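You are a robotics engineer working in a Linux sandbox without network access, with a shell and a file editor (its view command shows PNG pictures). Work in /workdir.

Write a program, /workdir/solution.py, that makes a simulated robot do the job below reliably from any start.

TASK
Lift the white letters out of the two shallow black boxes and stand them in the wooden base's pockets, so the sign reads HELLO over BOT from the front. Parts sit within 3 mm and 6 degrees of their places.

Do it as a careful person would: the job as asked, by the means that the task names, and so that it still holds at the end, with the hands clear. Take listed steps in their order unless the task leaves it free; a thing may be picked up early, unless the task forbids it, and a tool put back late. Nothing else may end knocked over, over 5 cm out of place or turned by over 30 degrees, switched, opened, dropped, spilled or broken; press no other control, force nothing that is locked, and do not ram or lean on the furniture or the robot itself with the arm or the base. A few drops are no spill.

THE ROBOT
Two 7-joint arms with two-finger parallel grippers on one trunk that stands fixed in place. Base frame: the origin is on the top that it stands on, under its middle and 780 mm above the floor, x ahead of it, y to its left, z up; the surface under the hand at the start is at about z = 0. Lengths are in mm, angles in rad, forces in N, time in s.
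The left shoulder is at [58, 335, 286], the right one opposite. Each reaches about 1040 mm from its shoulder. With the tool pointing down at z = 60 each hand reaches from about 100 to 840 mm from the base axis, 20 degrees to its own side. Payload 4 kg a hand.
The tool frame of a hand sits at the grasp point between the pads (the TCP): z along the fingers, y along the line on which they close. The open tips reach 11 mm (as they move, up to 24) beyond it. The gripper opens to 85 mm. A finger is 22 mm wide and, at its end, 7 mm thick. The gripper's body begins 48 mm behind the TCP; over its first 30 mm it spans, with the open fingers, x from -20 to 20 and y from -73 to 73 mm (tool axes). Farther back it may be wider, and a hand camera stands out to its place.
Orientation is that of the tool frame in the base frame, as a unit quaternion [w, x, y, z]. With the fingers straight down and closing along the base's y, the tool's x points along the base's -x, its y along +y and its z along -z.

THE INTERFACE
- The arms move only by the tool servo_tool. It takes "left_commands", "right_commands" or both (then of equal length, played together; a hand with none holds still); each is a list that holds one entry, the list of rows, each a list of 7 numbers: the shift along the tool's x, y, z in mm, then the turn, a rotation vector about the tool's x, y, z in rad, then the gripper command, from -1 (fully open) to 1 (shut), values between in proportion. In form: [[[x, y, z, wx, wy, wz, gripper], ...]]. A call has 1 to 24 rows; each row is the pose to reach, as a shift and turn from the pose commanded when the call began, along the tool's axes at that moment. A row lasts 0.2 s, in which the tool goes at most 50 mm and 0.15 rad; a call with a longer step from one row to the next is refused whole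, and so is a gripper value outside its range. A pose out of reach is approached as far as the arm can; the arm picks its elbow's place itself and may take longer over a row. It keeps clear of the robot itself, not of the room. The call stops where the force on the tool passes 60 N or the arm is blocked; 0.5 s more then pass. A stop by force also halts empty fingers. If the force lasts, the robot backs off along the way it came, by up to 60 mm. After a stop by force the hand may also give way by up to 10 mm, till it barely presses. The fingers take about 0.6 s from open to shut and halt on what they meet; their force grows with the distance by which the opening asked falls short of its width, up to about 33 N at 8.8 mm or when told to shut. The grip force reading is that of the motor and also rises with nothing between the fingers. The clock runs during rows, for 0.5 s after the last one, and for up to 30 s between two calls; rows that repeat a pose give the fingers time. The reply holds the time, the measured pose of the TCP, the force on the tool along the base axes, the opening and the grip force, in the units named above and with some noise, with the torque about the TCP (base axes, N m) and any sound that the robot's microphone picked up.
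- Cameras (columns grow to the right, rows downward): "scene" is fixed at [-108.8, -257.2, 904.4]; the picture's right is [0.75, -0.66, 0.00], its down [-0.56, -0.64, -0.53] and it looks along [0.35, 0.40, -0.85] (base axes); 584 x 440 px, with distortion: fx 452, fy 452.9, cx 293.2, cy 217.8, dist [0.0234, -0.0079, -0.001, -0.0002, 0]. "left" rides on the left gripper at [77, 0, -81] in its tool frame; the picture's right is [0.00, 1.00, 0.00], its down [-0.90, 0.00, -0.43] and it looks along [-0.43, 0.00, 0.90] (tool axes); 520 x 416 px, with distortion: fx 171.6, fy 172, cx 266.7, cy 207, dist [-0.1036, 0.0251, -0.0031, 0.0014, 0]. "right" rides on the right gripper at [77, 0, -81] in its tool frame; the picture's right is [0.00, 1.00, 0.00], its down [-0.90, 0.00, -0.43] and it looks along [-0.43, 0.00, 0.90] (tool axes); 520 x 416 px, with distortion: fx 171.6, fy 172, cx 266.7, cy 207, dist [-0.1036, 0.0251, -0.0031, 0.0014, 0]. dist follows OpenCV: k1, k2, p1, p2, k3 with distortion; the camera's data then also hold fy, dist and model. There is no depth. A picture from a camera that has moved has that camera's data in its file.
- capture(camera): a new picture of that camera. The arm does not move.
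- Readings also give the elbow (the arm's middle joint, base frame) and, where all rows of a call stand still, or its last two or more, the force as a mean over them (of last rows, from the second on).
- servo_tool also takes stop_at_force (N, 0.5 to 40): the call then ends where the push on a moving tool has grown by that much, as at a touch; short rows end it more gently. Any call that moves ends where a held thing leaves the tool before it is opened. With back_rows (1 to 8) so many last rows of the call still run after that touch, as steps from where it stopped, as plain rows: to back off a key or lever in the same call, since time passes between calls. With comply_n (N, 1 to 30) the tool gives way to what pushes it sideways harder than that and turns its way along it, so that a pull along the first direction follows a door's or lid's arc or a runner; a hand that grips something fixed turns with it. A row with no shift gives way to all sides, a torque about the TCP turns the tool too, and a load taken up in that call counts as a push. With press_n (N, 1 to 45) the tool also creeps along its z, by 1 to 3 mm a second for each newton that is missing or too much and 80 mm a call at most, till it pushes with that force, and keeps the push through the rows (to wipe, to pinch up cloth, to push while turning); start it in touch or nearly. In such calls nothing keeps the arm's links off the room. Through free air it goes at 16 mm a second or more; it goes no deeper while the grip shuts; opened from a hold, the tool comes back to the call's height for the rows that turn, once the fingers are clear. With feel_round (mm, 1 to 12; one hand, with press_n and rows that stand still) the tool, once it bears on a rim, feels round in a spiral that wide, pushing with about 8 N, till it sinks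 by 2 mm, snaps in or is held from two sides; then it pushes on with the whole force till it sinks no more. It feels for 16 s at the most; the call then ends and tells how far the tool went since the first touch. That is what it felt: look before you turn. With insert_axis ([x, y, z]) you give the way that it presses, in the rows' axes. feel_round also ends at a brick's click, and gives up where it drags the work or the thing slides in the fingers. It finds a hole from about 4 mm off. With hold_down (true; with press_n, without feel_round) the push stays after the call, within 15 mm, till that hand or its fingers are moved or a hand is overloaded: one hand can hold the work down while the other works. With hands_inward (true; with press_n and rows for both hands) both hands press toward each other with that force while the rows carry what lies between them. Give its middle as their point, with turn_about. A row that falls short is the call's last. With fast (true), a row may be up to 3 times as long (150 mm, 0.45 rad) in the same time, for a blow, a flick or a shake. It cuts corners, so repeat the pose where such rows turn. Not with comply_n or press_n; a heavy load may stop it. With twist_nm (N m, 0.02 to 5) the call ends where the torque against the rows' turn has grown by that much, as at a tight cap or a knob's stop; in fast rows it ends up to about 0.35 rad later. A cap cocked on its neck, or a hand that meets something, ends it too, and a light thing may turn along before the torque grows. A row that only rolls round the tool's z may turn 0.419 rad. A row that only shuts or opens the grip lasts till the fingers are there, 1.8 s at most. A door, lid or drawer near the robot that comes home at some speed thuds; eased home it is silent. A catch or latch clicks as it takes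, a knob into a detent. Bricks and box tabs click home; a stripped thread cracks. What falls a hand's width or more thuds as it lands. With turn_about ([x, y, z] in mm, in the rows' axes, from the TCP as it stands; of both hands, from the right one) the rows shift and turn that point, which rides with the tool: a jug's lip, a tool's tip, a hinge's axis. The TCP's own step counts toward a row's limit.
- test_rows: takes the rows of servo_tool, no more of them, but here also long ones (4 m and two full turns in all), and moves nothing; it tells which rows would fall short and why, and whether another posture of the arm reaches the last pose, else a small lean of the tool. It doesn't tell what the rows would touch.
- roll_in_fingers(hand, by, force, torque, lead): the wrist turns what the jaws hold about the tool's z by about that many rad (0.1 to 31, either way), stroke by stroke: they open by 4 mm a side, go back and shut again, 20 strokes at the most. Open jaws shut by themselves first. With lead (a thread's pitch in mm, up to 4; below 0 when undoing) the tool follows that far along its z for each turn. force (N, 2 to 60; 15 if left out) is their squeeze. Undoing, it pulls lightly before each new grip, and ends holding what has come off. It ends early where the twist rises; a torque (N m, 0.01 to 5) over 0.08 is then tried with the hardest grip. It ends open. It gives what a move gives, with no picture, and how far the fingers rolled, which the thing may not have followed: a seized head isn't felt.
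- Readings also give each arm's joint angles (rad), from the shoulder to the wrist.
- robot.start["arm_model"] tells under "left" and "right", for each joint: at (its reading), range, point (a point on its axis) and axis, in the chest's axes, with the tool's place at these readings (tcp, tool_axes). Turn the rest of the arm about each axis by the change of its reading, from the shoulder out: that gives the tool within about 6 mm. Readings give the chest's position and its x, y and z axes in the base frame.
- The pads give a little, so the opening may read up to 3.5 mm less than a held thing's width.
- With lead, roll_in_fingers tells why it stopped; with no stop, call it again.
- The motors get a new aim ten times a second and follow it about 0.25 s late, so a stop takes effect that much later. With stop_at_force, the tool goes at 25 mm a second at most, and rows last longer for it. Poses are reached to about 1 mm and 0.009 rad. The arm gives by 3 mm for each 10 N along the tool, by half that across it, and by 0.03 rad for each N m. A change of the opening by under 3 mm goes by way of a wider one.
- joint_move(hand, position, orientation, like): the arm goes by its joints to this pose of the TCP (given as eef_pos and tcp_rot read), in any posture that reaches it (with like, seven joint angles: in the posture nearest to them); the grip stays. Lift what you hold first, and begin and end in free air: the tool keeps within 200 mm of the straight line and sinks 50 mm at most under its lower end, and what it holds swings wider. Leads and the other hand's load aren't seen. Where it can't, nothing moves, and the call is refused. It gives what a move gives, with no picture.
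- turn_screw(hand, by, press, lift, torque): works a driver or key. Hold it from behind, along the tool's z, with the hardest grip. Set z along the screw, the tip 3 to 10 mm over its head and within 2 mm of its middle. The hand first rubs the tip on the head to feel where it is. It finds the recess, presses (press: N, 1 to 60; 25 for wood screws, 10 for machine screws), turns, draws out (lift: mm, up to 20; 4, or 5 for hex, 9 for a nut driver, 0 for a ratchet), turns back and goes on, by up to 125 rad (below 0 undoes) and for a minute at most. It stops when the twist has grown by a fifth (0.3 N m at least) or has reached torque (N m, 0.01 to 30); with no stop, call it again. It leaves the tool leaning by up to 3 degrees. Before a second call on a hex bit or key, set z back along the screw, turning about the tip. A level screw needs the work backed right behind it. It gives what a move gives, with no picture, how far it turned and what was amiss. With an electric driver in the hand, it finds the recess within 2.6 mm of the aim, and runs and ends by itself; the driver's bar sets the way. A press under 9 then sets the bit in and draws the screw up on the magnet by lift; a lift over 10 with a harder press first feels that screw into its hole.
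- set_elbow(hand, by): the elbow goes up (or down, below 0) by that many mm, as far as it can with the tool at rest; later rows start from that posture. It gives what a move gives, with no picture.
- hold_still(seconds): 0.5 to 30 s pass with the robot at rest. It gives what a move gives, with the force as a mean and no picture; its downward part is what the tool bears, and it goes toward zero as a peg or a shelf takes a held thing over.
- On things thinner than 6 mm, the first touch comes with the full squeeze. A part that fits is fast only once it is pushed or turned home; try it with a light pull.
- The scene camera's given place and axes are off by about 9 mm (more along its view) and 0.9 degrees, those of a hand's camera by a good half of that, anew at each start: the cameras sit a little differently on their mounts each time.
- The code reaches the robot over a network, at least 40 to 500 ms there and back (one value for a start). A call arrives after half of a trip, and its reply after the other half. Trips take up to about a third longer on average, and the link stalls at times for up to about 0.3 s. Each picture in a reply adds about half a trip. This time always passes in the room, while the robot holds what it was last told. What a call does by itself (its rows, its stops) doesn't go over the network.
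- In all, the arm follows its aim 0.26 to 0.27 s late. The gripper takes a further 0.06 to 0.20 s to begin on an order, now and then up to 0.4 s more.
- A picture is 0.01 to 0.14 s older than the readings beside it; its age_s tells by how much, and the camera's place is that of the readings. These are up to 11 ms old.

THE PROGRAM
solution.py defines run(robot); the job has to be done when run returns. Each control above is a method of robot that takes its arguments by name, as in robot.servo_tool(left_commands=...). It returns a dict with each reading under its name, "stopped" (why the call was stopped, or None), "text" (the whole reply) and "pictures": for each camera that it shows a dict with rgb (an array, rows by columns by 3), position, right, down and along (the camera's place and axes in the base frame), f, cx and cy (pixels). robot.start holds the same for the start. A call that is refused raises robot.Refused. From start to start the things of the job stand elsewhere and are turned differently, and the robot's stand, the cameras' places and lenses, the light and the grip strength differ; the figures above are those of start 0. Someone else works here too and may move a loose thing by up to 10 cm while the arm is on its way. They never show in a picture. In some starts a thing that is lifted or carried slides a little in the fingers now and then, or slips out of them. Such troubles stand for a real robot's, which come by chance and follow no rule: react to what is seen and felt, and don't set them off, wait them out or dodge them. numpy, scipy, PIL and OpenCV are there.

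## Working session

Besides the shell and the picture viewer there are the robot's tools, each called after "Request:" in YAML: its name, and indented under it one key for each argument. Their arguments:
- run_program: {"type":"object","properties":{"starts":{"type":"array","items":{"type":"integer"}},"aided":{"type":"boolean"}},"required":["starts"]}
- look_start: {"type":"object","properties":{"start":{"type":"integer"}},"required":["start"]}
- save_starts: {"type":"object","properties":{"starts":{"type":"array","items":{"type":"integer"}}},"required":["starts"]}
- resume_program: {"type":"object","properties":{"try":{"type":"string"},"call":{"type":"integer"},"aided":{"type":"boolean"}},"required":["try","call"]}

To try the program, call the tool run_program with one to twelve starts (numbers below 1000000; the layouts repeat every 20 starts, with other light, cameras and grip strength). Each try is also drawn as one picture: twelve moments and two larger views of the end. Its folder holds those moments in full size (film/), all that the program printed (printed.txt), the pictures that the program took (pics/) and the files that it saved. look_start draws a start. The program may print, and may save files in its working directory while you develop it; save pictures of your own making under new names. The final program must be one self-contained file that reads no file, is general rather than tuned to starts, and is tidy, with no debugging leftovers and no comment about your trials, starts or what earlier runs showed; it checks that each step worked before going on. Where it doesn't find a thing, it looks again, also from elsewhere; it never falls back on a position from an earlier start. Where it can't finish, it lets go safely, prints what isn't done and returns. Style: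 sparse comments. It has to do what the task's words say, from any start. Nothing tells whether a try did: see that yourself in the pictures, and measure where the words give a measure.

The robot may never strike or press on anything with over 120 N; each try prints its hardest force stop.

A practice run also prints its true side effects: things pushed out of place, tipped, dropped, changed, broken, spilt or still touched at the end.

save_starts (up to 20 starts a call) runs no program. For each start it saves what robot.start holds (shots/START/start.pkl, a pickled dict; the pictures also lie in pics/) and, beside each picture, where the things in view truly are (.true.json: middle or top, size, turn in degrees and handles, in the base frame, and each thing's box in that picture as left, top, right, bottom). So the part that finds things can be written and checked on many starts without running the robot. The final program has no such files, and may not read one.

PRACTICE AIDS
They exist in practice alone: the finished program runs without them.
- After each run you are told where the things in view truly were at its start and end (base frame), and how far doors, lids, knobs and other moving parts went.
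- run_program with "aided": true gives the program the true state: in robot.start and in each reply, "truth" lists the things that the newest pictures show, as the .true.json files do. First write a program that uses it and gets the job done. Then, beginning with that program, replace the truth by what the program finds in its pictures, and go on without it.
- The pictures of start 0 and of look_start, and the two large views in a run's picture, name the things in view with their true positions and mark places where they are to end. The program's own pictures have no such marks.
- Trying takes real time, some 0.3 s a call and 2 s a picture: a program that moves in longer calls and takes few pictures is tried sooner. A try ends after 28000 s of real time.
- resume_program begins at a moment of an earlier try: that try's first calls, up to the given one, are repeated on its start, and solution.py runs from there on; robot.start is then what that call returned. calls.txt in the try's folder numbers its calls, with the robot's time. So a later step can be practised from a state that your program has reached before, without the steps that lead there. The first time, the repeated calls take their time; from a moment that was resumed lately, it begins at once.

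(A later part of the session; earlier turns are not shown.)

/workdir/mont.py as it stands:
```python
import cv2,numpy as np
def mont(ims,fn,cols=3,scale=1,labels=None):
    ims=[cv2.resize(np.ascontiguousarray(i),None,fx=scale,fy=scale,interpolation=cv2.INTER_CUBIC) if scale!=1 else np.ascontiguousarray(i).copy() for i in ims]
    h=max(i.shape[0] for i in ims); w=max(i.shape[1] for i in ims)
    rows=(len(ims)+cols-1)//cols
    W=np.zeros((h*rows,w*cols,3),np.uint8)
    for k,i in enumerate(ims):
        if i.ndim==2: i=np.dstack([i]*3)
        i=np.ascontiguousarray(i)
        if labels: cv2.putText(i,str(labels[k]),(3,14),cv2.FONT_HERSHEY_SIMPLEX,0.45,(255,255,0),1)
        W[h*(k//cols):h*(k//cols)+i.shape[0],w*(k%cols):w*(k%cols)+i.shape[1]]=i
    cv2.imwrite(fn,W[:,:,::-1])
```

Request:
run_program:
  starts: [101,113,114,119,110,117]
  aided: true

```text
start 101: the program ran to its end; ended at 467 s after 214 calls; force stops 0; side effects: none; picture: runs/007_start101/film.png
truly, at the start (base frame, mm): letter h middle [355.0, -346.0, 66.0], turned -105.0 degrees; letter e middle [201.0, 396.0, 66.0], turned 89.0 degrees; letter l middle [303.0, -239.0, 66.0], turned -109.0 degrees; letter l middle [282.0, 309.0, 66.0], turned 0.0 degrees; letter o middle [200.0, 310.0, 66.0], turned -88.0 degrees; letter b middle [282.0, -308.0, 66.0], turned 174.0 degrees; letter o middle [381.0, -263.0, 66.0], turned -19.0 degrees; letter t middle [270.0, 411.0, 66.0], turned -121.0 degrees; sign leaflet middle [550.0, 235.0, 133.0], turned -90.0 degrees; letter m middle [561.0, -38.0, 30.0], turned -98.0 degrees; letter w middle [659.0, -384.0, 72.0], turned -101.0 degrees; letter a middle [640.0, -314.0, 72.0], turned -11.0 degrees; letter r middle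 [641.0, -254.0, 72.0], turned -101.0 degrees; stepped sign base middle [315.0, 30.0, 39.0], turned -90.0 degrees; small letter s middle [703.0, -330.0, 64.0], turned -14.0 degrees; letter box middle [666.0, -333.0, 47.0], turned -102.0 degrees
truly, at the end (base frame, mm): letter h middle [356.0, 168.0, 100.0], turned -89.0 degrees; letter e middle [300.0, 314.0, 66.0], turned 3.0 degrees; letter l middle [357.0, -38.0, 100.0], turned -90.0 degrees; letter l middle [356.0, 31.0, 100.0], turned -90.0 degrees; letter o middle [273.0, 28.0, 46.0], turned -90.0 degrees; letter b middle [272.0, 98.0, 46.0], turned -90.0 degrees; letter o middle [356.0, -113.0, 101.0], turned 90.0 degrees; letter t middle [273.0, -40.0, 46.0], turned 90.0 degrees; shallow letter box middle [242.0, 353.0, 33.0], turned -91.0 degrees
 [ 0.2 -0.1 -0.3] None
carry right [273.8 111.8 206.6] err [ 1.5  0.2 -1.4] [ 0.89  0.55 -0.36  1.49  0.2   1.15  0.28] 0.36 33.9 [-0.2  0.5 -0.2] None
held [ 0.24  0.38 -0.04] 1 33.9
seat right [272.7 111.9  74.8] err [0. 0. 0.] [ 0.93  0.73 -0.3   1.66  0.28  0.81  0.22] 0.3 33.9 [-0.5  0.2 -0.1] stopped in row 8 (right hand): the force on the tool changed by as much as was asked; the commanded pose now lies on the row's line, as far along as the tool got
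   vs plan [0.64 0.68 0.26]
open right [272.7 111.9  74.8] err [0. 0. 0.] [ 0.93  0.73 -0.3   1.66  0.28  0.81  0.22] 0.3 40.8 [-0.1 -0.5  0. ] None
up right [272.3 111.8 119.5] err [-0.4 -0.1 -0.3] [ 0.92  0.66 -0.33  1.62  0.25  0.91  0.24] 0.33 40.8 [0.  0.3 0.4] None
placed B [-68.9 -43.   46. ] -90.0 0
== slot 6 O right lean 0 gx 0 cost 23 [ 99.     4.72 162.65]
above right [201.5 308.7 210.1] err [ 1.5 -1.3  2.1] [ 1.26  0.96 -0.32  0.66  0.26  1.54  0.15] 0.32 48.1 [-0.6 -0.1  0.4] None
pick err [0.7 1.3 0.1]
down right [200.7 311.3  95.1] err [0.5 1.2 1.7] [ 1.24  1.04 -0.3   0.87  0.28  1.25  0.12] 0.3 48.1 [-0.5 -0.6  0. ] None
shut right [201.  311.2  95.6] err [0.8 1.1 2.2] [ 1.24  1.04 -0.31  0.87  0.27  1.26  0.12] 0.31 33.9 [-0.3  0.3  2.1] None
lift right [201.4 309.8 208.2] err [ 1.4 -0.2  0.2] [ 1.26  0.96 -0.31  0.67  0.26  1.53  0.15] 0.31 33.9 [ 0.9 -1.3  0.2] None
carry right [272.4  29.3 208.3] err [0.1 0.2 0.3] [ 0.76  0.39 -0.37  1.74  0.16  1.04  0.38] 0.37 33.9 [ 0.  -1.   0.3] None
held [-0.14 -0.36 -1.9 ] 0 33.9
seat right [272.7  29.4  77.3] err [0. 0. 0.] [ 0.83  0.6  -0.3   1.91  0.28  0.67  0.28] 0.3 33.9 [ 0.  -0.4  0.6] stopped in row 6 (right hand): the force on the tool changed by as much as was asked; the commanded pose now lies on the row's line, as far along as the tool got
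   vs plan [ 0.26 -0.06  0.9 ]
open right [272.6  29.5  77.2] err [-0.1  0.1 -0.1] [ 0.83  0.6  -0.3   1.91  0.28  0.67  0.28] 0.3 41.2 [0.2 0.  0.8] None
up right [272.7  29.8 120.5] err [ 0.   0.4 -1.8] [ 0.8   0.53 -0.34  1.87  0.24  0.79  0.31] 0.34 41.2 [0.  0.2 0.4] None
placed O [  1.1 -42.   46. ] -90.0 0
end right [316.8  52.  208.2] err [ 1.8 -0.1 -0.8] [ 0.73  0.48 -0.37  1.6   0.19  1.1   0.42] 0.37 84.6 [0.2 0.5 0.1] None
end right [295.1  40.2 209.8] err [ 0.02 -0.4   0.8 ] [ 0.56  0.48 -0.64  1.67  0.32  1.09  1.32] 0.64 84.6 [ 1.1  0.2 -0.1] None
park right [  24.8 -526.7  339.2] err [-0.6   0.07 -0.8 ] [-0.31 -0.58  0.75  2.    0.38  1.58 -0.77] 1.44 84.6 [ 0.3 -0.2 -0.8] None

start 113: the program ran to its end; ended at 427 s after 221 calls; force stops 0; side effects: none; picture: runs/007_start113/film.png
truly, at the start (base frame, mm): letter h middle [295.0, -333.0, 66.0], turned -81.0 degrees; letter e middle [264.0, 403.0, 66.0], turned -135.0 degrees; letter l middle [203.0, -258.0, 66.0], turned -85.0 degrees; letter l middle [307.0, 291.0, 66.0], turned -11.0 degrees; letter o middle [227.0, 326.0, 66.0], turned -87.0 degrees; letter b middle [213.0, -343.0, 66.0], turned -82.0 degrees; letter o middle [284.0, -248.0, 66.0], turned 5.0 degrees; letter t middle [325.0, 375.0, 66.0], turned -105.0 degrees; letter w middle [609.0, -384.0, 72.0], turned -101.0 degrees; letter a middle [590.0, -314.0, 72.0], turned -11.0 degrees; letter m middle [511.0, -38.0, 30.0], turned -98.0 degrees; letter r middle [591.0, -254.0, 72.0], turned -101.0 degrees; small letter s middle [653.0, -330.0, 64.0], turned -14.0 degrees; sign leaflet middle [500.0, 235.0, 133.0], turned -90.0 degrees; capital letter s middle [642.0, -268.0, 72.0], turned -105.0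 degrees; letter box middle [616.0, -333.0, 47.0], turned -102.0 degrees
truly, at the end (base frame, mm): letter h middle [306.0, 168.0, 100.0], turned 90.0 degrees; letter e middle [306.0, 100.0, 100.0], turned -90.0 degrees; letter l middle [306.0, -38.0, 100.0], turned -90.0 degrees; letter l middle [306.0, 30.0, 100.0], turned -90.0 degrees; letter o middle [222.0, 31.0, 46.0], turned -90.0 degrees; letter b middle [222.0, 98.0, 46.0], turned -90.0 degrees; letter o middle [307.0, -108.0, 100.0], turned 90.0 degrees; letter t middle [223.0, -39.0, 46.0], turned 90.0 degrees; shallow letter box middle [276.0, 342.0, 33.0], turned -102.0 degrees
 34.0 [-0.8 -0.5  0.4] stopped in row 6 (left hand): the force on the tool changed by as much as was asked; the commanded pose now lies on the row's line, as far along as the tool got
   vs plan [0.46 0.7  1.  ]
open left [222.5 112.5  75.8] err [0.1 0.  0. ] [ 0.93  0.38  0.    2.38 -0.    0.38  0.66] 0.01 41.5 [ 0.1 -0.3  0.3] None
up left [222.9 112.2 120.8] err [ 0.5 -0.3  0. ] [ 0.92  0.24 -0.01  2.33  0.    0.57  0.65] 0.01 41.5 [-0.4 -0.3  0.5] None
placed B [-68.9 -43.   46. ] -90.0 0
== slot 6 O right lean 0 gx 0 cost 31 [ 99.     4.72 162.65]
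park left [ 24.9 526.5 340.6] err [-0.57 -0.46  0.6 ] [-0.38 -0.54  0.74  1.99  0.35  1.57 -0.7 ] 1.37 85.1 [-0.2  0.   0.1] None
unpark right [ 258.5 -329.9  318.8] err [-1.7  0.1 -1.2] [ 0.61 -0.31  0.42  2.05  0.13  1.38 -0.23] 0.61 85.3 [ 0.5 -0.9  0.6] None
above right [224.6 327.5 208.7] err [-2.4  1.5  0.7] [ 1.3   1.05 -0.12  0.45  0.1   1.64  0.28] 0.12 48.7 [0.  0.2 0.1] None
pick err [-0.1  0.6 -0.5]
down right [226.9 326.6  94.5] err [-3.5  1.9 -0.5] [ 1.28  1.1  -0.12  0.72  0.11  1.33  0.26] 0.12 48.7 [ 0.9 -0.4  0.1] None
shut right [226.9 326.7  95. ] err [-3.5  2.   0. ] [ 1.28  1.09 -0.12  0.72  0.11  1.33  0.26] 0.12 34.0 [-0.8  0.6 -0.3] None
lift right [222.9 327.4 208.5] err [-4.1  1.4  0.5] [ 1.3   1.05 -0.12  0.46  0.1   1.64  0.27] 0.12 34.0 [-0.1 -0.5 -0.8] None
carry right [219.8  29.7 207.7] err [-2.5  0.6 -0.3] [ 1.01  0.32 -0.18  1.83  0.07  1.    0.36] 0.18 34.0 [ 0.  -0.6 -0.1] None
held [-0.4  -1.62 -1.7 ] 0 34.0
seat right [222.2  31.2  77.5] err [0. 0. 0.] [ 1.05  0.55 -0.13  2.    0.11  0.6   0.32] 0.13 34.0 [-0.1 -0.3  0.1] stopped in row 7 (right hand): the force on the tool changed by as much as was asked; the commanded pose now lies on the row's line, as far along as the tool got
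   vs plan [-0.5   0.48  1.3 ]
open right [222.3  32.3  77.6] err [0.1 1.1 0.1] [ 1.05  0.55 -0.13  1.99  0.11  0.6   0.32] 0.13 41.6 [ 0.2  0.2 -0.7] None
up right [223.2  32.3 122.6] err [1.  1.1 0.1] [ 1.03  0.46 -0.15  1.94  0.09  0.74  0.33] 0.15 41.6 [-0.3  0.4 -0.4] None
placed O [ -1.9 -43.   46. ] -90.0 0
end right [264.9  52.9 209.1] err [-0.1  0.8  0.1] [ 0.96  0.41 -0.17  1.69  0.08  1.06  0.43] 0.17 85.1 [ 1.2 -0.4  0.4] None
end right [244.7  41.4 208.8] err [-0.38  0.8  -0.2 ] [ 0.82  0.39 -0.4   1.75  0.17  1.04  1.34] 0.4 85.1 [-0.4  0.2 -0.7] None
park right [  26.8 -526.2  342.4] err [1.33 0.76 2.4 ] [-0.55 -0.47  0.69  1.99  0.29  1.52 -0.57] 1.2 85.1 [-0.4  0.3  0.7] None

start 114: the program ran to its end; ended at 435 s after 219 calls; force stops 0; side effects: none; picture: runs/007_start114/film.png
truly, at the start (base frame, mm): letter h middle [379.0, -306.0, 66.0], turned -81.0 degrees; letter e middle [235.0, 442.0, 66.0], turned 80.0 degrees; letter l middle [290.0, -216.0, 66.0], turned -82.0 degrees; letter l middle [300.0, 343.0, 66.0], turned -9.0 degrees; letter o middle [207.0, 358.0, 66.0], turned -76.0 degrees; letter b middle [293.0, -304.0, 66.0], turned -46.0 degrees; letter o middle [368.0, -221.0, 66.0], turned 5.0 degrees; letter t middle [315.0, 427.0, 66.0], turned -103.0 degrees; stepped sign base middle [315.0, 80.0, 39.0], turned -90.0 degrees; sign leaflet middle [550.0, 285.0, 133.0], turned -90.0 degrees; letter m middle [561.0, 12.0, 30.0], turned -98.0 degrees; letter a middle [640.0, -264.0, 72.0], turned -11.0 degrees; letter w middle [659.0, -334.0, 72.0], turned -101.0 degrees; letter r middle [641.0, -204.0, 72.0], turned -101.0 degrees; shallow letter box middle [333.0, -268.0, 33.0], turned -83.0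 degrees; capital letter s middle [692.0, -218.0, 72.0], turned -105.0 degrees
truly, at the end (base frame, mm): letter h middle [355.0, 217.0, 100.0], turned 90.0 degrees; letter e middle [355.0, 148.0, 100.0], turned -90.0 degrees; letter l middle [356.0, 11.0, 100.0], turned -90.0 degrees; letter l middle [357.0, 80.0, 100.0], turned -90.0 degrees; letter o middle [272.0, 81.0, 46.0], turned -90.0 degrees; letter b middle [272.0, 149.0, 50.0], turned -90.0 degrees; letter o middle [356.0, -57.0, 100.0], turned 90.0 degrees; letter t middle [271.0, 11.0, 46.0], turned 90.0 degrees; shallow letter box middle [267.0, 392.0, 33.0], turned -100.0 degrees
ft tool went since the first touch: [-0.6, 0.1, 0.0]'] []
felt left [269.9 150.6  98.6] err [0. 0. 0.] [ 0.72  0.31  0.03  2.35 -0.02  0.48  0.89] 0.03 34.2 [ 1.6 -0.6  7.5] None
   vs plan [-3.84  1.02  7.01]
open left [269.8 150.9  99.1] err [-0.1  0.3  0.5] [ 0.72  0.31  0.02  2.35 -0.02  0.48  0.89] 0.03 41.7 [-0.5 -0.8  1.4] None
up left [268.2 150.9 140.1] err [-1.7  0.3 -3.5] [ 0.72  0.2   0.02  2.29 -0.01  0.66  0.88] 0.02 41.7 [-0.1 -0.1  0.3] None
placed B [-69.9 -43.   50. ] -90.0 16
== slot 6 O right lean 8 gx 0 cost 37 [ 99.     6.89 161.85]
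park left [ 21.6 525.9 338.4] err [-3.74 -1.05 -1.6 ] [-0.46 -0.51  0.73  2.    0.33  1.54 -0.65] 1.29 85.2 [ 0.3 -0.4  0.3] None
unpark right [ 261.  -330.   320.1] err [1.07 0.01 0.1 ] [ 0.22 -0.26  0.17  2.03  0.04  1.37 -0.07] 0.22 85.2 [-0.1 -0.7  0.1] None
above right [208.  357.1 207.4] err [ 1.  -0.9 -0.6] [ 1.2   1.02 -0.5   0.59  0.37  1.45  0.35] 0.5 48.6 [ 0.1 -1.1  0.4] None
pick err [-0.7  0.7  0.2]
down right [206.3 358.7  95.2] err [-0.4  0.3  0.1] [ 1.32  1.06 -0.03  0.81 -0.05  1.16  0.5 ] 0.03 48.6 [-0.7 -0.4  0. ] None
shut right [206.3 358.7  95.7] err [-0.4  0.3  0.6] [ 1.32  1.06 -0.03  0.81 -0.05  1.16  0.5 ] 0.03 34.0 [ 0.4 -1.5  1.1] None
lift right [205.6 358.5 206. ] err [-1.4  0.5 -2. ] [ 1.32  0.98 -0.03  0.61 -0.04  1.42  0.48] 0.03 34.0 [-0.4  0.6  0.5] None
carry right [272.   78.8 208.1] err [-0.3 -0.3  0.1] [ 1.03  0.38 -0.01  1.74 -0.09  0.91  0.58] 0.01 34.0 [-0.7 -0.8 -0.6] None
held [ 0.34 -1.82 -0.8 ] 0 34.0
seat right [272.5  82.5  75.5] err [0. 0. 0.] [ 1.03  0.6  -0.01  1.9  -0.12  0.53  0.63] 0.02 34.0 [0.7 0.4 0.3] stopped in row 8 (right hand): the force on the tool changed by as much as was asked; the commanded pose now lies on the row's line, as far along as the tool got
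   vs plan [0.54 1.58 0.2 ]
open right [272.5  82.6  75.5] err [0.  0.1 0. ] [ 1.03  0.6  -0.01  1.9  -0.12  0.53  0.63] 0.02 41.5 [ 0.4  0.6 -0.8] None
up right [272.8  82.5 121.1] err [0.3 0.  0.6] [ 1.04  0.52 -0.01  1.85 -0.11  0.66  0.61] 0.01 41.5 [0.8 0.4 0.8] None
placed O [ -1.9 -43.   46. ] -90.0 0
end right [312.9 101.4 209.5] err [-2.1 -0.7  0.5] [ 1.07  0.53  0.05  1.46 -0.03  1.15  0.56] 0.05 85.2 [-0.3 -0.5  0.1] None
end right [295.1  91.3 208.6] err [ 0.02  0.7  -0.4 ] [ 0.92  0.51 -0.23  1.52  0.13  1.12  1.44] 0.23 85.2 [-0.3 -1.2 -0.2] None
park right [  23.9 -526.8  340.1] err [-1.3   0.17  0.1 ] [-0.37 -0.54  0.74  1.99  0.36  1.57 -0.71] 1.38 85.2 [ 0.3 -0.6 -0.1] None

start 119: the program ran to its end; ended at 446 s after 224 calls; force stops 0; side effects: none; picture: runs/007_start119/film.png
truly, at the start (base frame, mm): letter h middle [372.0, -432.0, 66.0], turned -96.0 degrees; letter e middle [211.0, 295.0, 66.0], turned 91.0 degrees; letter l middle [273.0, -394.0, 66.0], turned -74.0 degrees; letter l middle [294.0, 210.0, 66.0], turned 2.0 degrees; letter o middle [212.0, 209.0, 66.0], turned -86.0 degrees; letter b middle [293.0, -456.0, 66.0], turned -14.0 degrees; letter o middle [351.0, -368.0, 66.0], turned 16.0 degrees; letter t middle [274.0, 271.0, 66.0], turned 164.0 degrees; letter m middle [561.0, -138.0, 30.0], turned -98.0 degrees; sign leaflet middle [550.0, 135.0, 133.0], turned -90.0 degrees; shallow letter box middle [325.0, -422.0, 33.0], turned -72.0 degrees; stepped sign base middle [315.0, -70.0, 39.0], turned -90.0 degrees; letter w middle [659.0, -484.0, 72.0], turned -101.0 degrees; letter a middle [640.0, -414.0, 72.0], turned -11.0 degrees; letter r middle [641.0, -354.0, 72.0], turned -101.0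 degrees; letter box middle [666.0, -433.0, 47.0], turned -102.0 degrees
truly, at the end (base frame, mm): letter h middle [355.0, 67.0, 100.0], turned 90.0 degrees; letter e middle [356.0, -1.0, 100.0], turned -90.0 degrees; letter l middle [356.0, -140.0, 100.0], turned -90.0 degrees; letter l middle [355.0, -71.0, 100.0], turned -90.0 degrees; letter o middle [273.0, -70.0, 46.0], turned -90.0 degrees; letter b middle [288.0, -2.0, 50.0], turned -89.0 degrees; letter o middle [356.0, -207.0, 100.0], turned 90.0 degrees; letter t middle [273.0, -140.0, 46.0], turned 90.0 degrees
. ] -90.0 0
== slot 7 T left lean 0 gx -12 cost 24 [ 99.     4.72 121.68]
park right [  26.4 -527.8  341.2] err [ 1.3  -0.73  1.2 ] [-0.31 -0.56  0.75  1.99  0.37  1.59 -0.75] 1.44 85.3 [-0.4  0.4 -0.4] None
unpark left [260.8 328.2 324.4] err [ 0.83 -1.69  4.4 ] [ 0.5  -0.29  0.34  2.03  0.1   1.39 -0.2 ] 0.5 85.2 [-1.2  0.2 -0.3] None
above left [283.8 268.3 213.1] err [-1.74  0.61  5.1 ] [ 0.59 -0.07  0.29  2.26  0.04  0.95 -0.05] 0.32 48.0 [ 1.   0.5 -0.1] None
pick err [0.46 1.61 0.1 ]
down left [286.  269.3  95.1] err [0.19 1.62 4.3 ] [ 0.52  0.26  0.31  2.48 -0.18  0.43  0.23] 0.31 48.0 [ 1.2  0.1 -0.5] None
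shut left [286.1 269.3  95.2] err [0.29 1.62 4.4 ] [ 0.52  0.26  0.31  2.48 -0.18  0.43  0.23] 0.31 33.8 [0.2 0.2 0.3] None
lift left [284.4 266.2 213. ] err [-1.14 -1.49  5.  ] [ 0.62 -0.07  0.33  2.25  0.04  0.95 -0.04] 0.36 33.8 [ 0.   0.2 -0.3] None
carry left [ 274.9 -151.4  208.2] err [ 2.6 -0.   0.2] [ 1.08  0.61 -0.13  1.35  0.08  1.2   0.35] 0.13 33.8 [ 0.4  0.4 -1.5] None
held [-0.41 -0.75 -1.9 ] 2 33.8
seat left [ 273.  -150.7   84.3] err [0. 0. 0.] [ 1.07  0.75 -0.13  1.52  0.11  0.88  0.33] 0.13 33.8 [-0.1  0.6  0.8] stopped in row 4 (left hand): the force on the tool changed by as much as was asked; the commanded pose now lies on the row's line, as far along as the tool got
   vs plan [ 0.29 -0.05  7.9 ]
  TEXT ['the left tool went since the first touch: [-0.1, 0.2, -6.7]', 'stopped in row 3 (left hand): it sank and bears again, or is held from two sides; the commanded pose is now the measured one'] []
felt left [ 273.1 -150.6   77.4] err [0. 0. 0.] [ 1.08  0.77 -0.12  1.51  0.12  0.89  0.32] 0.12 33.8 [-1.2  1.1  1.8] stopped in row 3 (left hand): it sank and bears again, or is held from two sides; the commanded pose is now the measured one
   vs plan [0.39 0.05 1.  ]
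open left [ 273.  -150.7   77.4] err [-0.1 -0.1  0. ] [ 1.08  0.77 -0.12  1.51  0.12  0.89  0.32] 0.12 40.7 [ 0.4 -0.8  0.3] None
up left [ 271.6 -150.7  122.5] err [-1.5 -0.1  0.1] [ 1.08  0.7  -0.13  1.47  0.11  0.99  0.33] 0.13 40.7 [ 0.7 -0.1 -0.5] None
placed T [ 69.1 -42.   46. ] 90.0 0
end left [315.1 -94.7 208.2] err [ 0.1 -0.8 -0.8] [ 0.93  0.54 -0.16  1.47  0.09  1.15  0.47] 0.16 85.2 [-0.2  1.3  0.4] None
end left [295.  -83.  209.4] err [-0.08 -0.6   0.4 ] [ 0.79  0.52 -0.41  1.54  0.22  1.14  1.38] 0.4 85.2 [-1.   0.1 -0.2] None
park left [ 28.7 527.3 341.3] err [3.46 0.45 1.3 ] [-0.56 -0.46  0.68  1.99  0.29  1.52 -0.57] 1.19 85.2 [-0.1  0.4  0.2] None

start 110: the program crashed; ended at 373 s after 190 calls; force stops 0; side effects: none; picture: runs/007_start110/film.png
truly, at the start (base frame, mm): letter h middle [263.0, -472.0, 66.0], turned -95.0 degrees; letter e middle [206.0, 304.0, 66.0], turned -86.0 degrees; letter l middle [190.0, -357.0, 66.0], turned -117.0 degrees; letter l middle [282.0, 212.0, 66.0], turned -10.0 degrees; letter o middle [202.0, 201.0, 66.0], turned -86.0 degrees; letter b middle [202.0, -456.0, 66.0], turned 11.0 degrees; letter o middle [273.0, -387.0, 66.0], turned -9.0 degrees; letter t middle [283.0, 288.0, 66.0], turned -92.0 degrees; sign leaflet middle [450.0, 135.0, 133.0], turned -90.0 degrees; letter a middle [540.0, -414.0, 72.0], turned -11.0 degrees; letter w middle [559.0, -484.0, 72.0], turned -101.0 degrees; letter r middle [541.0, -354.0, 72.0], turned -101.0 degrees; capital letter s middle [592.0, -368.0, 72.0], turned -105.0 degrees; small letter s middle [603.0, -430.0, 64.0], turned -14.0 degrees; letter m middle [461.0, -138.0, 30.0], turned -98.0 degrees; letter box middle [566.0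, -433.0, 47.0], turned -102.0 degrees
truly, at the end (base frame, mm): letter h middle [256.0, 67.0, 100.0], turned 90.0 degrees; letter e middle [255.0, -2.0, 100.0], turned -90.0 degrees; letter l middle [256.0, -139.0, 100.0], turned -90.0 degrees; letter l middle [256.0, -70.0, 100.0], turned -91.0 degrees; letter o middle [172.0, -71.0, 46.0], turned -90.0 degrees; letter b middle [202.0, -456.0, 66.0], turned 11.0 degrees; letter o middle [256.0, -208.0, 100.0], turned 90.0 degrees; letter t middle [172.0, -140.0, 46.0], turned -90.0 degrees; stepped sign base middle [215.0, -70.0, 39.0], turned -90.0 degrees; shallow letter box middle [227.0, -424.0, 33.0], turned -97.0 degrees; letter m middle [461.0, -138.0, 30.0], turned -98.0 degrees; sign leaflet middle [450.0, 135.0, 133.0], turned -90.0 degrees; shallow letter box middle [242.0, 245.0, 33.0], turned -89.0 degrees; letter r middle [541.0, -354.0, 72.0], turned -101.0 degrees
 by as much as was asked; the commanded pose now lies on the row's line, as far along as the tool got
   vs plan [0.12 0.04 0.2 ]
open right [172.4 -71.3  75.3] err [0.1 0.  0. ] [ 1.12  0.39 -0.05  2.36  0.04  0.39  0.37] 0.05 41.1 [ 0.3 -0.2  0. ] None
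up right [172.1 -71.3 121.2] err [-0.2  0.   0.9] [ 1.1   0.26 -0.07  2.3   0.03  0.58  0.38] 0.07 41.1 [-0.3  0.   0. ] None
placed O [  0.1 -43.   46. ] -90.0 0
== slot 7 T left lean 0 gx 12 cost 26 [85.72  4.72 59.29]
park right [  25.4 -527.1  340.4] err [ 0.3  -0.03  0.4 ] [-0.29 -0.58  0.75  1.99  0.38  1.59 -0.78] 1.45 85.1 [-0.5  0.1 -0.8] None
unpark left [258.6 326.  325.7] err [-1.37 -3.89  5.7 ] [ 0.41 -0.29  0.27  2.03  0.09  1.39 -0.17] 0.41 85.1 [-0.2 -0.1 -0.3] None
above left [280.5 272.8 213.3] err [-2.08 -3.21  5.3 ] [ 0.62 -0.08  0.34  2.27  0.04  0.95  1.31] 0.38 48.1 [-0.1  0.1 -0.1] None
pick err [-0.18  0.79 -0.6 ]
down left [282.4 276.8  94.4] err [-1.74 -1.32  4.6 ] [ 0.54  0.26  0.38  2.5  -0.25  0.41  1.67] False 48.1 [-0.3  1.4 -0.1] None
shut left [282.6 276.6  94.5] err [-1.54 -1.52  4.7 ] [ 0.54  0.26  0.38  2.5  -0.25  0.41  1.67] False 34.0 [-0.7 -0.1 -0.8] None
lift left [280.6 273.8 213.9] err [-1.98 -2.21  5.9 ] [ 0.68 -0.09  0.4   2.27  0.05  0.95  1.3 ] 0.44 34.0 [ 0.5  0.7 -0.5] None
carry left [ 168.4 -154.3  209.6] err [-3.9 -2.9  1.6] [ 1.33  0.53 -0.03  1.47  0.02  1.15  0.21] 0.03 34.0 [ 0.8  0.7 -0.5] None
held [0.22 0.4  0.11] 0 34.0
seat left [ 171.9 -151.7   74.8] err [0. 0. 0.] [ 1.34  0.7  -0.01  1.65  0.01  0.79  0.22] 0.01 34.0 [ 0.1  0.4 -0.1] stopped in row 8 (left hand): the force on the tool changed by as much as was asked; the commanded pose now lies on the row's line, as far along as the tool got
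   vs plan [-0.18  0.1   0.41]
open left [ 171.9 -151.7   74.7] err [ 0.   0.  -0.1] [ 1.34  0.7  -0.01  1.65  0.01  0.79  0.22] 0.01 40.9 [-0.1 -0.1  0.2] None
up left [ 171.7 -151.5  119. ] err [-0.2  0.2 -0.8] [ 1.33  0.63 -0.01  1.61  0.01  0.9   0.22] 0.01 40.9 [ 0.4  0.  -0.1] None
placed T [ 69.1 -43.   46. ] -90.0 0
Traceback (most recent call last):
  File "solution.py", line 316, in run
    cost,s,i,a,pick,put,lean,gx,*cl=best; k,pose,_=todo[i]
    ^^^^^^^^^^^^^^^^^^^^^^^^^^^^^^^
TypeError: cannot unpack non-iterable NoneType object

start 117: the program ran to its end; ended at 380 s after 221 calls; force stops 0; side effects: none; picture: runs/007_start117/film.png
truly, at the start (base frame, mm): letter h middle [316.0, -271.0, 66.0], turned 34.0 degrees; letter e middle [188.0, 415.0, 66.0], turned -169.0 degrees; letter l middle [245.0, -211.0, 66.0], turned -86.0 degrees; letter l middle [295.0, 378.0, 66.0], turned 16.0 degrees; letter o middle [215.0, 357.0, 66.0], turned -72.0 degrees; letter b middle [254.0, -297.0, 66.0], turned -83.0 degrees; letter o middle [327.0, -203.0, 66.0], turned 4.0 degrees; letter t middle [272.0, 461.0, 66.0], turned -78.0 degrees; sign leaflet middle [550.0, 285.0, 133.0], turned -90.0 degrees; stepped sign base middle [315.0, 80.0, 39.0], turned -90.0 degrees; letter m middle [561.0, 12.0, 30.0], turned -98.0 degrees; shallow letter box middle [291.0, -250.0, 33.0], turned -84.0 degrees; letter r middle [641.0, -204.0, 72.0], turned -101.0 degrees; letter a middle [640.0, -264.0, 72.0], turned -11.0 degrees; letter w middle [659.0, -334.0, 72.0], turned -101.0 degrees; capital letter s middle [692.0, -218.0, 72.0], turned -105.0 degrees
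truly, at the end (base frame, mm): letter h middle [356.0, 217.0, 100.0], turned 90.0 degrees; letter e middle [356.0, 150.0, 100.0], turned -90.0 degrees; letter l middle [356.0, 11.0, 100.0], turned -91.0 degrees; letter l middle [357.0, 79.0, 100.0], turned -90.0 degrees; letter o middle [273.0, 79.0, 46.0], turned -90.0 degrees; letter b middle [272.0, 148.0, 46.0], turned -90.0 degrees; letter o middle [355.0, -58.0, 100.0], turned 90.0 degrees; letter t middle [273.0, 11.0, 46.0], turned 90.0 degrees; shallow letter box middle [244.0, 409.0, 33.0], turned -75.0 degrees
.35  0.48]
open left [272.  148.6  76.1] err [-0.1  0.1  0.1] [ 0.53  0.4  -0.21  2.35  0.21  0.41  0.65] 0.21 41.0 [-0.1 -0.3 -0.5] None
up left [272.4 148.8 120.6] err [ 0.3  0.3 -0.4] [ 0.47  0.27 -0.28  2.29  0.13  0.59  0.73] 0.28 41.0 [ 0.4 -0.1  0.2] None
placed B [-68.9 -43.   46. ] -90.0 0
== slot 6 O right lean 8 gx 0 cost 37 [ 99.     6.89 161.85]
park left [ 27.7 529.5 338.7] err [ 2.63  2.64 -1.3 ] [-0.77 -0.38  0.61  1.99  0.22  1.48 -0.42] 0.98 85.2 [-0.7 -0.8  0. ] None
unpark right [ 259.  -327.7  320.9] err [-0.8  2.4  0.9] [ 0.06 -0.27  0.03  2.03  0.01  1.37 -0.02] 0.06 85.2 [0.5 1.  0.7] None
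above right [212.4 358.2 206.8] err [-2.6  1.2 -1.2] [ 1.18  1.06 -0.63  0.54  0.49  1.5   0.4 ] 0.63 48.3 [-0.2  0.5 -0.8] None
moved [ 1. -2.  0.]
== slot 6 O right lean 8 gx 0 cost 29 [ 99.     6.89 161.85]
above right [216.1 355.3 208.9] err [0.1 0.3 0.9] [ 1.3   1.   -0.03  0.56 -0.05  1.47  0.59] 0.03 48.3 [ 0.1 -0.4  0.5] None
pick err [ 0.8  0.4 -0.4]
down right [216.8 355.4  94.6] err [ 0.3  0.4 -0.6] [ 1.29  1.05 -0.05  0.82 -0.04  1.15  0.61] 0.05 48.3 [0.  0.2 0.3] None
shut right [216.8 355.2  94.8] err [ 0.3  0.2 -0.4] [ 1.29  1.05 -0.05  0.82 -0.04  1.15  0.6 ] 0.05 34.1 [ 0.6 -0.1  0.5] None
lift right [215.4 354.9 207.3] err [-0.6 -0.1 -0.7] [ 1.3   1.   -0.05  0.58 -0.03  1.45  0.58] 0.05 34.1 [ 0.3  0.  -0.7] None
carry right [272.2  79.  207.4] err [-0.1 -0.1 -0.6] [ 1.04  0.37  0.01  1.75 -0.09  0.9   0.58] 0.01 34.1 [-0.5  0.8 -0.8] None
held [-0.34 -1.    0.5 ] 0 34.1
seat right [273.   80.9  74.7] err [0. 0. 0.] [ 1.04  0.6   0.    1.89 -0.13  0.54  0.63] 0.0 34.1 [ 0.5 -0.9  1.1] stopped in row 7 (right hand): the force on the tool changed by as much as was asked; the commanded pose now lies on the row's line, as far along as the tool got
   vs plan [0.36 0.8  0.7 ]
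open right [273.   80.9  74.7] err [0. 0. 0.] [ 1.04  0.6   0.    1.89 -0.13  0.54  0.63] 0.0 41.0 [ 0.1 -0.5  0.5] None
up right [273.3  80.9 120.2] err [0.3 0.  0.5] [ 1.05  0.52  0.01  1.85 -0.11  0.67  0.61] 0.01 41.0 [ 0.7  1.6 -0.4] None
placed O [  0.1 -42.   46. ] -90.0 0
end right [314.1 101.6 208.5] err [-0.9 -0.5 -0.5] [ 1.05  0.53  0.03  1.46 -0.02  1.14  0.55] 0.03 85.0 [0.  0.4 0.1] None
end right [294.3  89.9 209.9] err [-0.78 -0.7   0.9 ] [ 0.91  0.5  -0.23  1.53  0.12  1.11  1.46] 0.22 85.0 [-0.6  0.3 -0.4] None
park right [  27.  -528.8  338. ] err [ 1.93 -1.74 -2.  ] [-0.38 -0.53  0.75  1.99  0.35  1.55 -0.68] 1.37 85.0 [-0.3  0.4 -0.1] None
```

```bash
cd /workdir && for s in 101 114 119; do echo "#### $s"; grep -E '^(==|moved|held|LOST|  TEXT|placed|   vs)' runs/007_start$s/printed.txt | cut -c1-330 | sed -e 's/the commanded pose.*//' ; done; for s in 113 110 117; do echo "#### $s"; grep -E '^(moved|held|LOST|  TEXT)' runs/007_start$s/printed.txt | cut -c1-200| sed -e 's/the commanded pose.*//' ; done
```

```text
#### 101
== slot 4 O right lean 0 gx 0 cost 11 [18.01 25.02 25.59]
held [-0.14  0.56  0.5 ] 1 34.1
   vs plan [-0.34 -0.84  0.7 ]
placed O [138.1  40.  100. ] 90.0 0
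== slot 3 L right lean 0 gx -14 cost 4 [21.   25.02 97.99]
held [ 0.23 -0.    2.2 ] 1 34.0
   vs plan [1.93 0.8  0.9 ]
placed L [ 68.1  42.  100. ] -90.0 0
== slot 0 H right lean 0 gx -17 cost 10 [12.9  25.02 80.1 ]
held [  0.48  -5.9  -12.6 ] 5 33.9
   vs plan [-0.52  0.3   1.8 ]
placed H [-138.9   41.   100. ] -89.0 0
== slot 2 L left lean -4 gx -14 cost 19 [26.46 24.31 97.61]
held [-0.11 -0.25  0.37] 0 34.4
   vs plan [-0.21  1.05  0.67]
placed L [ -1.9  41.  100. ] -90.0 0
== slot 1 E left lean 24 gx 4 cost 60 [ 4.63 22.53 93.93]
  TEXT ['left hand out of reach, approached as far as the arm can: row 9 (row 9: joint 4 at its end (1 is at the shoulder); short by 5.0 mm and 0.052 rad)'] []
held [ 0.23 -0.08 -0.79] 0 34.1
LOST [{'name': 'letter h', 'centre': [356.0, 168.0, 100.0], 'size': [57.0, 34.0, 60.0], 'yaw': -89.0, 'tilt': 0, 'foot_top_z': [70.0, 130.0]}, {'name': 'letter e', 'centre': [244.0, 320.0, 181.0], 'size': [50.0, 34.0, 60.0], 'yaw': 135.0, 'tilt': 0, 'foot_top_z': [151.0, 211.0]}, {'name': 'letter l', 'centre': [357.0, -38.0, 100
LOST [{'name': 'letter h', 'centre': [356.0, 168.0, 100.0], 'size': [57.0, 34.0, 60.0], 'yaw': -89.0, 'tilt': 0, 'foot_top_z': [70.0, 130.0]}, {'name': 'letter e', 'centre': [300.0, 314.0, 66.0], 'size': [50.0, 34.0, 60.0], 'yaw': 3.0, 'tilt': 180, 'foot_top_z': [36.0, 96.0]}, {'name': 'letter l', 'centre': [357.0, -38.0, 100.0]
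== slot 7 T left lean 0 gx -12 cost 16 [ 89.83   5.26 162.41]
held [-0.31  0.08 -0.25] 0 33.9
   vs plan [-0.01 -0.32  1.45]
placed T [ 69.1 -42.   46. ] 90.0 0
== slot 5 B right lean 0 gx -14 cost 18 [ 99.    11.26 111.76]
held [ 0.24  0.38 -0.04] 1 33.9
   vs plan [0.64 0.68 0.26]
placed B [-68.9 -43.   46. ] -90.0 0
== slot 6 O right lean 0 gx 0 cost 23 [ 99.     4.72 162.65]
held [-0.14 -0.36 -1.9 ] 0 33.9
   vs plan [ 0.26 -0.06  0.9 ]
placed O [  1.1 -42.   46. ] -90.0 0
#### 114
== slot 2 L left lean -4 gx -14 cost 11 [16.82 24.31 97.61]
held [-0.29 -0.81  1.15] 0 33.9
   vs plan [0.71 0.39 0.45]
placed L [ -0.9  42.  100. ] -90.0 0
== slot 4 O right lean 0 gx 0 cost 11 [17.04 25.02 38.82]
held [ 0.07 -0.2  -0.4 ] 0 34.1
   vs plan [0.47 0.1  0.1 ]
placed O [136.1  41.  100. ] 90.0 0
== slot 3 L right lean 0 gx -14 cost 5 [49.68 25.02 97.99]
held [-0.36  1.24  0.28] 1 34.1
   vs plan [0.04 0.04 0.68]
placed L [ 68.1  41.  100. ] -90.0 0
== slot 0 H right lean 0 gx -17 cost 10 [15.64 25.02 63.4 ]
held [0.06 0.06 0.68] 0 34.0
   vs plan [-0.34  1.16  0.88]
placed H [-137.9   40.   100. ] 90.0 0
== slot 1 E left lean -8 gx -6 cost 26 [21.9  21.52 97.19]
held [0.3  0.06 0.39] 0 34.2
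   vs plan [-0.    0.96  0.29]
placed E [-68.9  40.  100. ] -90.0 0
== slot 7 T left lean 0 gx 0 cost 14 [ 60.58   4.72 125.59]
held [-0.12 -0.38  0.2 ] 1 34.1
   vs plan [ 0.28 -0.18  7.6 ]
  TEXT ['the left tool went since the first touch: [-2.0, 0.8, 0.0]'] []
   vs plan [-1.62  0.72  1.1 ]
placed T [ 68.1 -44.   46. ] 90.0 0
== slot 5 B left lean 0 gx -2 cost 27 [ 99.     4.34 132.23]
held [ -1.44   0.02 -17.09] 4 34.2
   vs plan [-1.94  1.22  7.11]
  TEXT ['the left tool went since the first touch: [-0.6, 0.1, 0.0]'] []
   vs plan [-3.84  1.02  7.01]
placed B [-69.9 -43.   50. ] -90.0 16
== slot 6 O right lean 8 gx 0 cost 37 [ 99.     6.89 161.85]
held [ 0.34 -1.82 -0.8 ] 0 34.0
   vs plan [0.54 1.58 0.2 ]
placed O [ -1.9 -43.   46. ] -90.0 0
#### 119
== slot 0 H right lean 0 gx -17 cost 20 [ 9.24 25.02 66.31]
held [-0.16  1.36  0.08] 0 33.8
   vs plan [-0.46  1.26 -0.22]
placed H [-137.9   40.   100. ] 90.0 0
== slot 4 O right lean 0 gx 0 cost 3 [42.4  25.02 55.13]
held [-0.16 -0.96  0.7 ] 0 34.2
   vs plan [0.54 0.24 0.6 ]
placed O [136.1  41.  100. ] 90.0 0
== slot 3 L right lean 8 gx -14 cost 20 [44.14 23.71 97.19]
held [-0.15  0.38 -0.63] 1 33.9
   vs plan [ 0.25 -0.22  0.57]
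placed L [ 69.1  41.  100. ] -90.0 0
== slot 2 L left lean 0 gx -14 cost 36 [ 2.41 25.02 97.99]
held [ 0.42 -0.13 -4.74] 2 34.1
   vs plan [ 0.22 -0.63  0.56]
placed L [  0.1  40.  100. ] -90.0 0
== slot 1 E right lean 0 gx 4 cost 60 [ 2.32 25.02 97.99]
held [-0.44 -0.8  -6.5 ] 6 33.6
   vs plan [-0.64  0.5   5.6 ]
  TEXT ['the right tool went since the first touch: [2.9, -0.2, -3.9]', 'stopped in row 3 (right hand): it sank and bears again, or is held from two sides; 
   vs plan [2.16 0.5  1.2 ]
placed E [-69.9  41.  100. ] -90.0 0
== slot 5 B right lean 0 gx -2 cost 22 [ 99.     4.72 116.  ]
  TEXT ['stopped in row 6 (right hand): the held thing left the tool; 
held [ 14.79  -0.2  -20.1 ] 36 0.0
LOST [{'name': 'letter h', 'centre': [355.0, 67.0, 100.0], 'size': [57.0, 34.0, 60.0], 'yaw': 90.0, 'tilt': 0, 'foot_top_z': [70.0, 130.0]}, {'name': 'letter e', 'centre': [356.0, -1.0, 100.0], 'size': [50.0, 34.0, 60.0], 'yaw': -90.0, 'tilt': 0, 'foot_top_z': [70.0, 130.0]}, {'name': 'letter l', 'centre': [356.0, -140.0, 100.0]
LOST [{'name': 'letter h', 'centre': [355.0, 67.0, 100.0], 'size': [57.0, 34.0, 60.0], 'yaw': 90.0, 'tilt': 0, 'foot_top_z': [70.0, 130.0]}, {'name': 'letter e', 'centre': [356.0, -1.0, 100.0], 'size': [50.0, 34.0, 60.0], 'yaw': -90.0, 'tilt': 0, 'foot_top_z': [70.0, 130.0]}, {'name': 'letter l', 'centre': [356.0, -140.0, 100.0]
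== slot 6 O right lean 0 gx 0 cost 23 [ 35.06   4.34 162.65]
held [-0.1  -0.08 -1.  ] 0 33.7
   vs plan [1.9  0.32 8.2 ]
  TEXT ['the right tool went since the first touch: [-0.7, 0.5, -7.7]', 'stopped in row 3 (right hand): it sank and bears again, or is held from two sides; 
   vs plan [0.7  0.92 0.4 ]
placed O [ -0.9 -42.   46. ] -90.0 0
== slot 7 T left lean 0 gx -12 cost 24 [ 99.     4.72 121.68]
held [-0.41 -0.75 -1.9 ] 2 33.8
   vs plan [ 0.29 -0.05  7.9 ]
  TEXT ['the left tool went since the first touch: [-0.1, 0.2, -6.7]', 'stopped in row 3 (left hand): it sank and bears again, or is held from two sides; 
   vs plan [0.39 0.05 1.  ]
placed T [ 69.1 -42.   46. ] 90.0 0
#### 113
held [0.42 0.14 0.88] 1 34.3
held [-0.24 -0.31 -0.1 ] 0 34.0
held [ 0.22  0.43 -0.75] 0 34.0
  TEXT ['the right tool went since the first touch: [-0.2, 1.3, -8.1]', 'stopped in row 3 (right hand): it sank and bears again, or is held from two sides; 
held [-0.15  0.   -0.2 ] 0 34.3
  TEXT ['the left tool went since the first touch: [-1.4, 2.1, -7.3]', 'stopped in row 3 (left hand): it sank and bears again, or is held from two sides; 
held [0.29 1.55 0.89] 0 34.0
  TEXT ['the left tool went since the first touch: [1.3, 2.3, 0.0]'] []
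moved [ -8. -71.   0.]
held [ 0.  -0.6 -3.4] 1 33.9
held [ 0.36 -0.2  -0.3 ] 1 34.0
held [-0.4  -1.62 -1.7 ] 0 34.0
#### 110
held [-0.34  0.54 -3.32] 2 34.0
held [ 0.29  0.71 -0.1 ] 0 33.9
held [ 0.48 -0.91  0.73] 0 33.7
held [-0.23 -1.23 -2.97] 3 33.9
held [-0.12  0.44 -0.32] 0 34.2
moved [ 8. 58.  0.]
held [ 0.12  0.44 -0.6 ] 0 34.0
held [0.22 0.4  0.11] 0 34.0
#### 117
held [-0.24 -0.46 -1.17] 0 33.7
  TEXT ['the left tool went since the first touch: [-0.1, -0.1, -6.4]', 'stopped in row 3 (left hand): it sank and bears again, or is held from two sides; 
moved [-16. -26.   0.]
held [ 0.11  0.3  -6.2 ] 4 34.1
held [ 0.39 -0.56  0.92] 0 34.2
held [ 0.06 -0.36 -0.1 ] 1 34.0
held [-0.39 -0.33 -7.19] 2 34.1
  TEXT ['the left tool went since the first touch: [-0.8, 1.9, -6.1]', 'stopped in row 3 (left hand): it sank and bears again, or is held from two sides; 
held [-0.32 -0.1  -5.3 ] 0 33.9
held [ 0.5   0.75 -1.02] 0 33.7
moved [ 1. -2.  0.]
held [-0.34 -1.    0.5 ] 0 34.1
```

```bash
cd /workdir && cat > t.py <<'E'
import pickle,numpy as np,cv2
from mont import mont
ims=[];lab=[]
for s in (101,113,114,119,110,117):
    L=pickle.load(open('runs/007_start%d/log.pkl'%s,'rb'))
    b=[l for l in L if l['tag']=='box']; h=[l for l in L if l['tag']=='held']
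    ims+=[cv2.resize(b[0]['pic']['rgb'][70:270,160:380],None,fx=1.8,fy=1.8,interpolation=cv2.INTER_CUBIC),cv2.resize(b[-1]['pic']['rgb'][70:270,160:380],None,fx=1.8,fy=1.8,interpolation=cv2.INTER_CUBIC),cv2.resize(h[0]['pic']['rgb'][10:210,210:430],None,fx=1.8,fy=1.8,interpolation=cv2.INTER_CUBIC),cv2.resize(L[0]['pic']['rgb'],(396,317))]; lab+=[s]*4
mont(ims[:16],'v/a.png',cols=4,labels=lab)
E
python3 t.py
```

```text
(no output)
```

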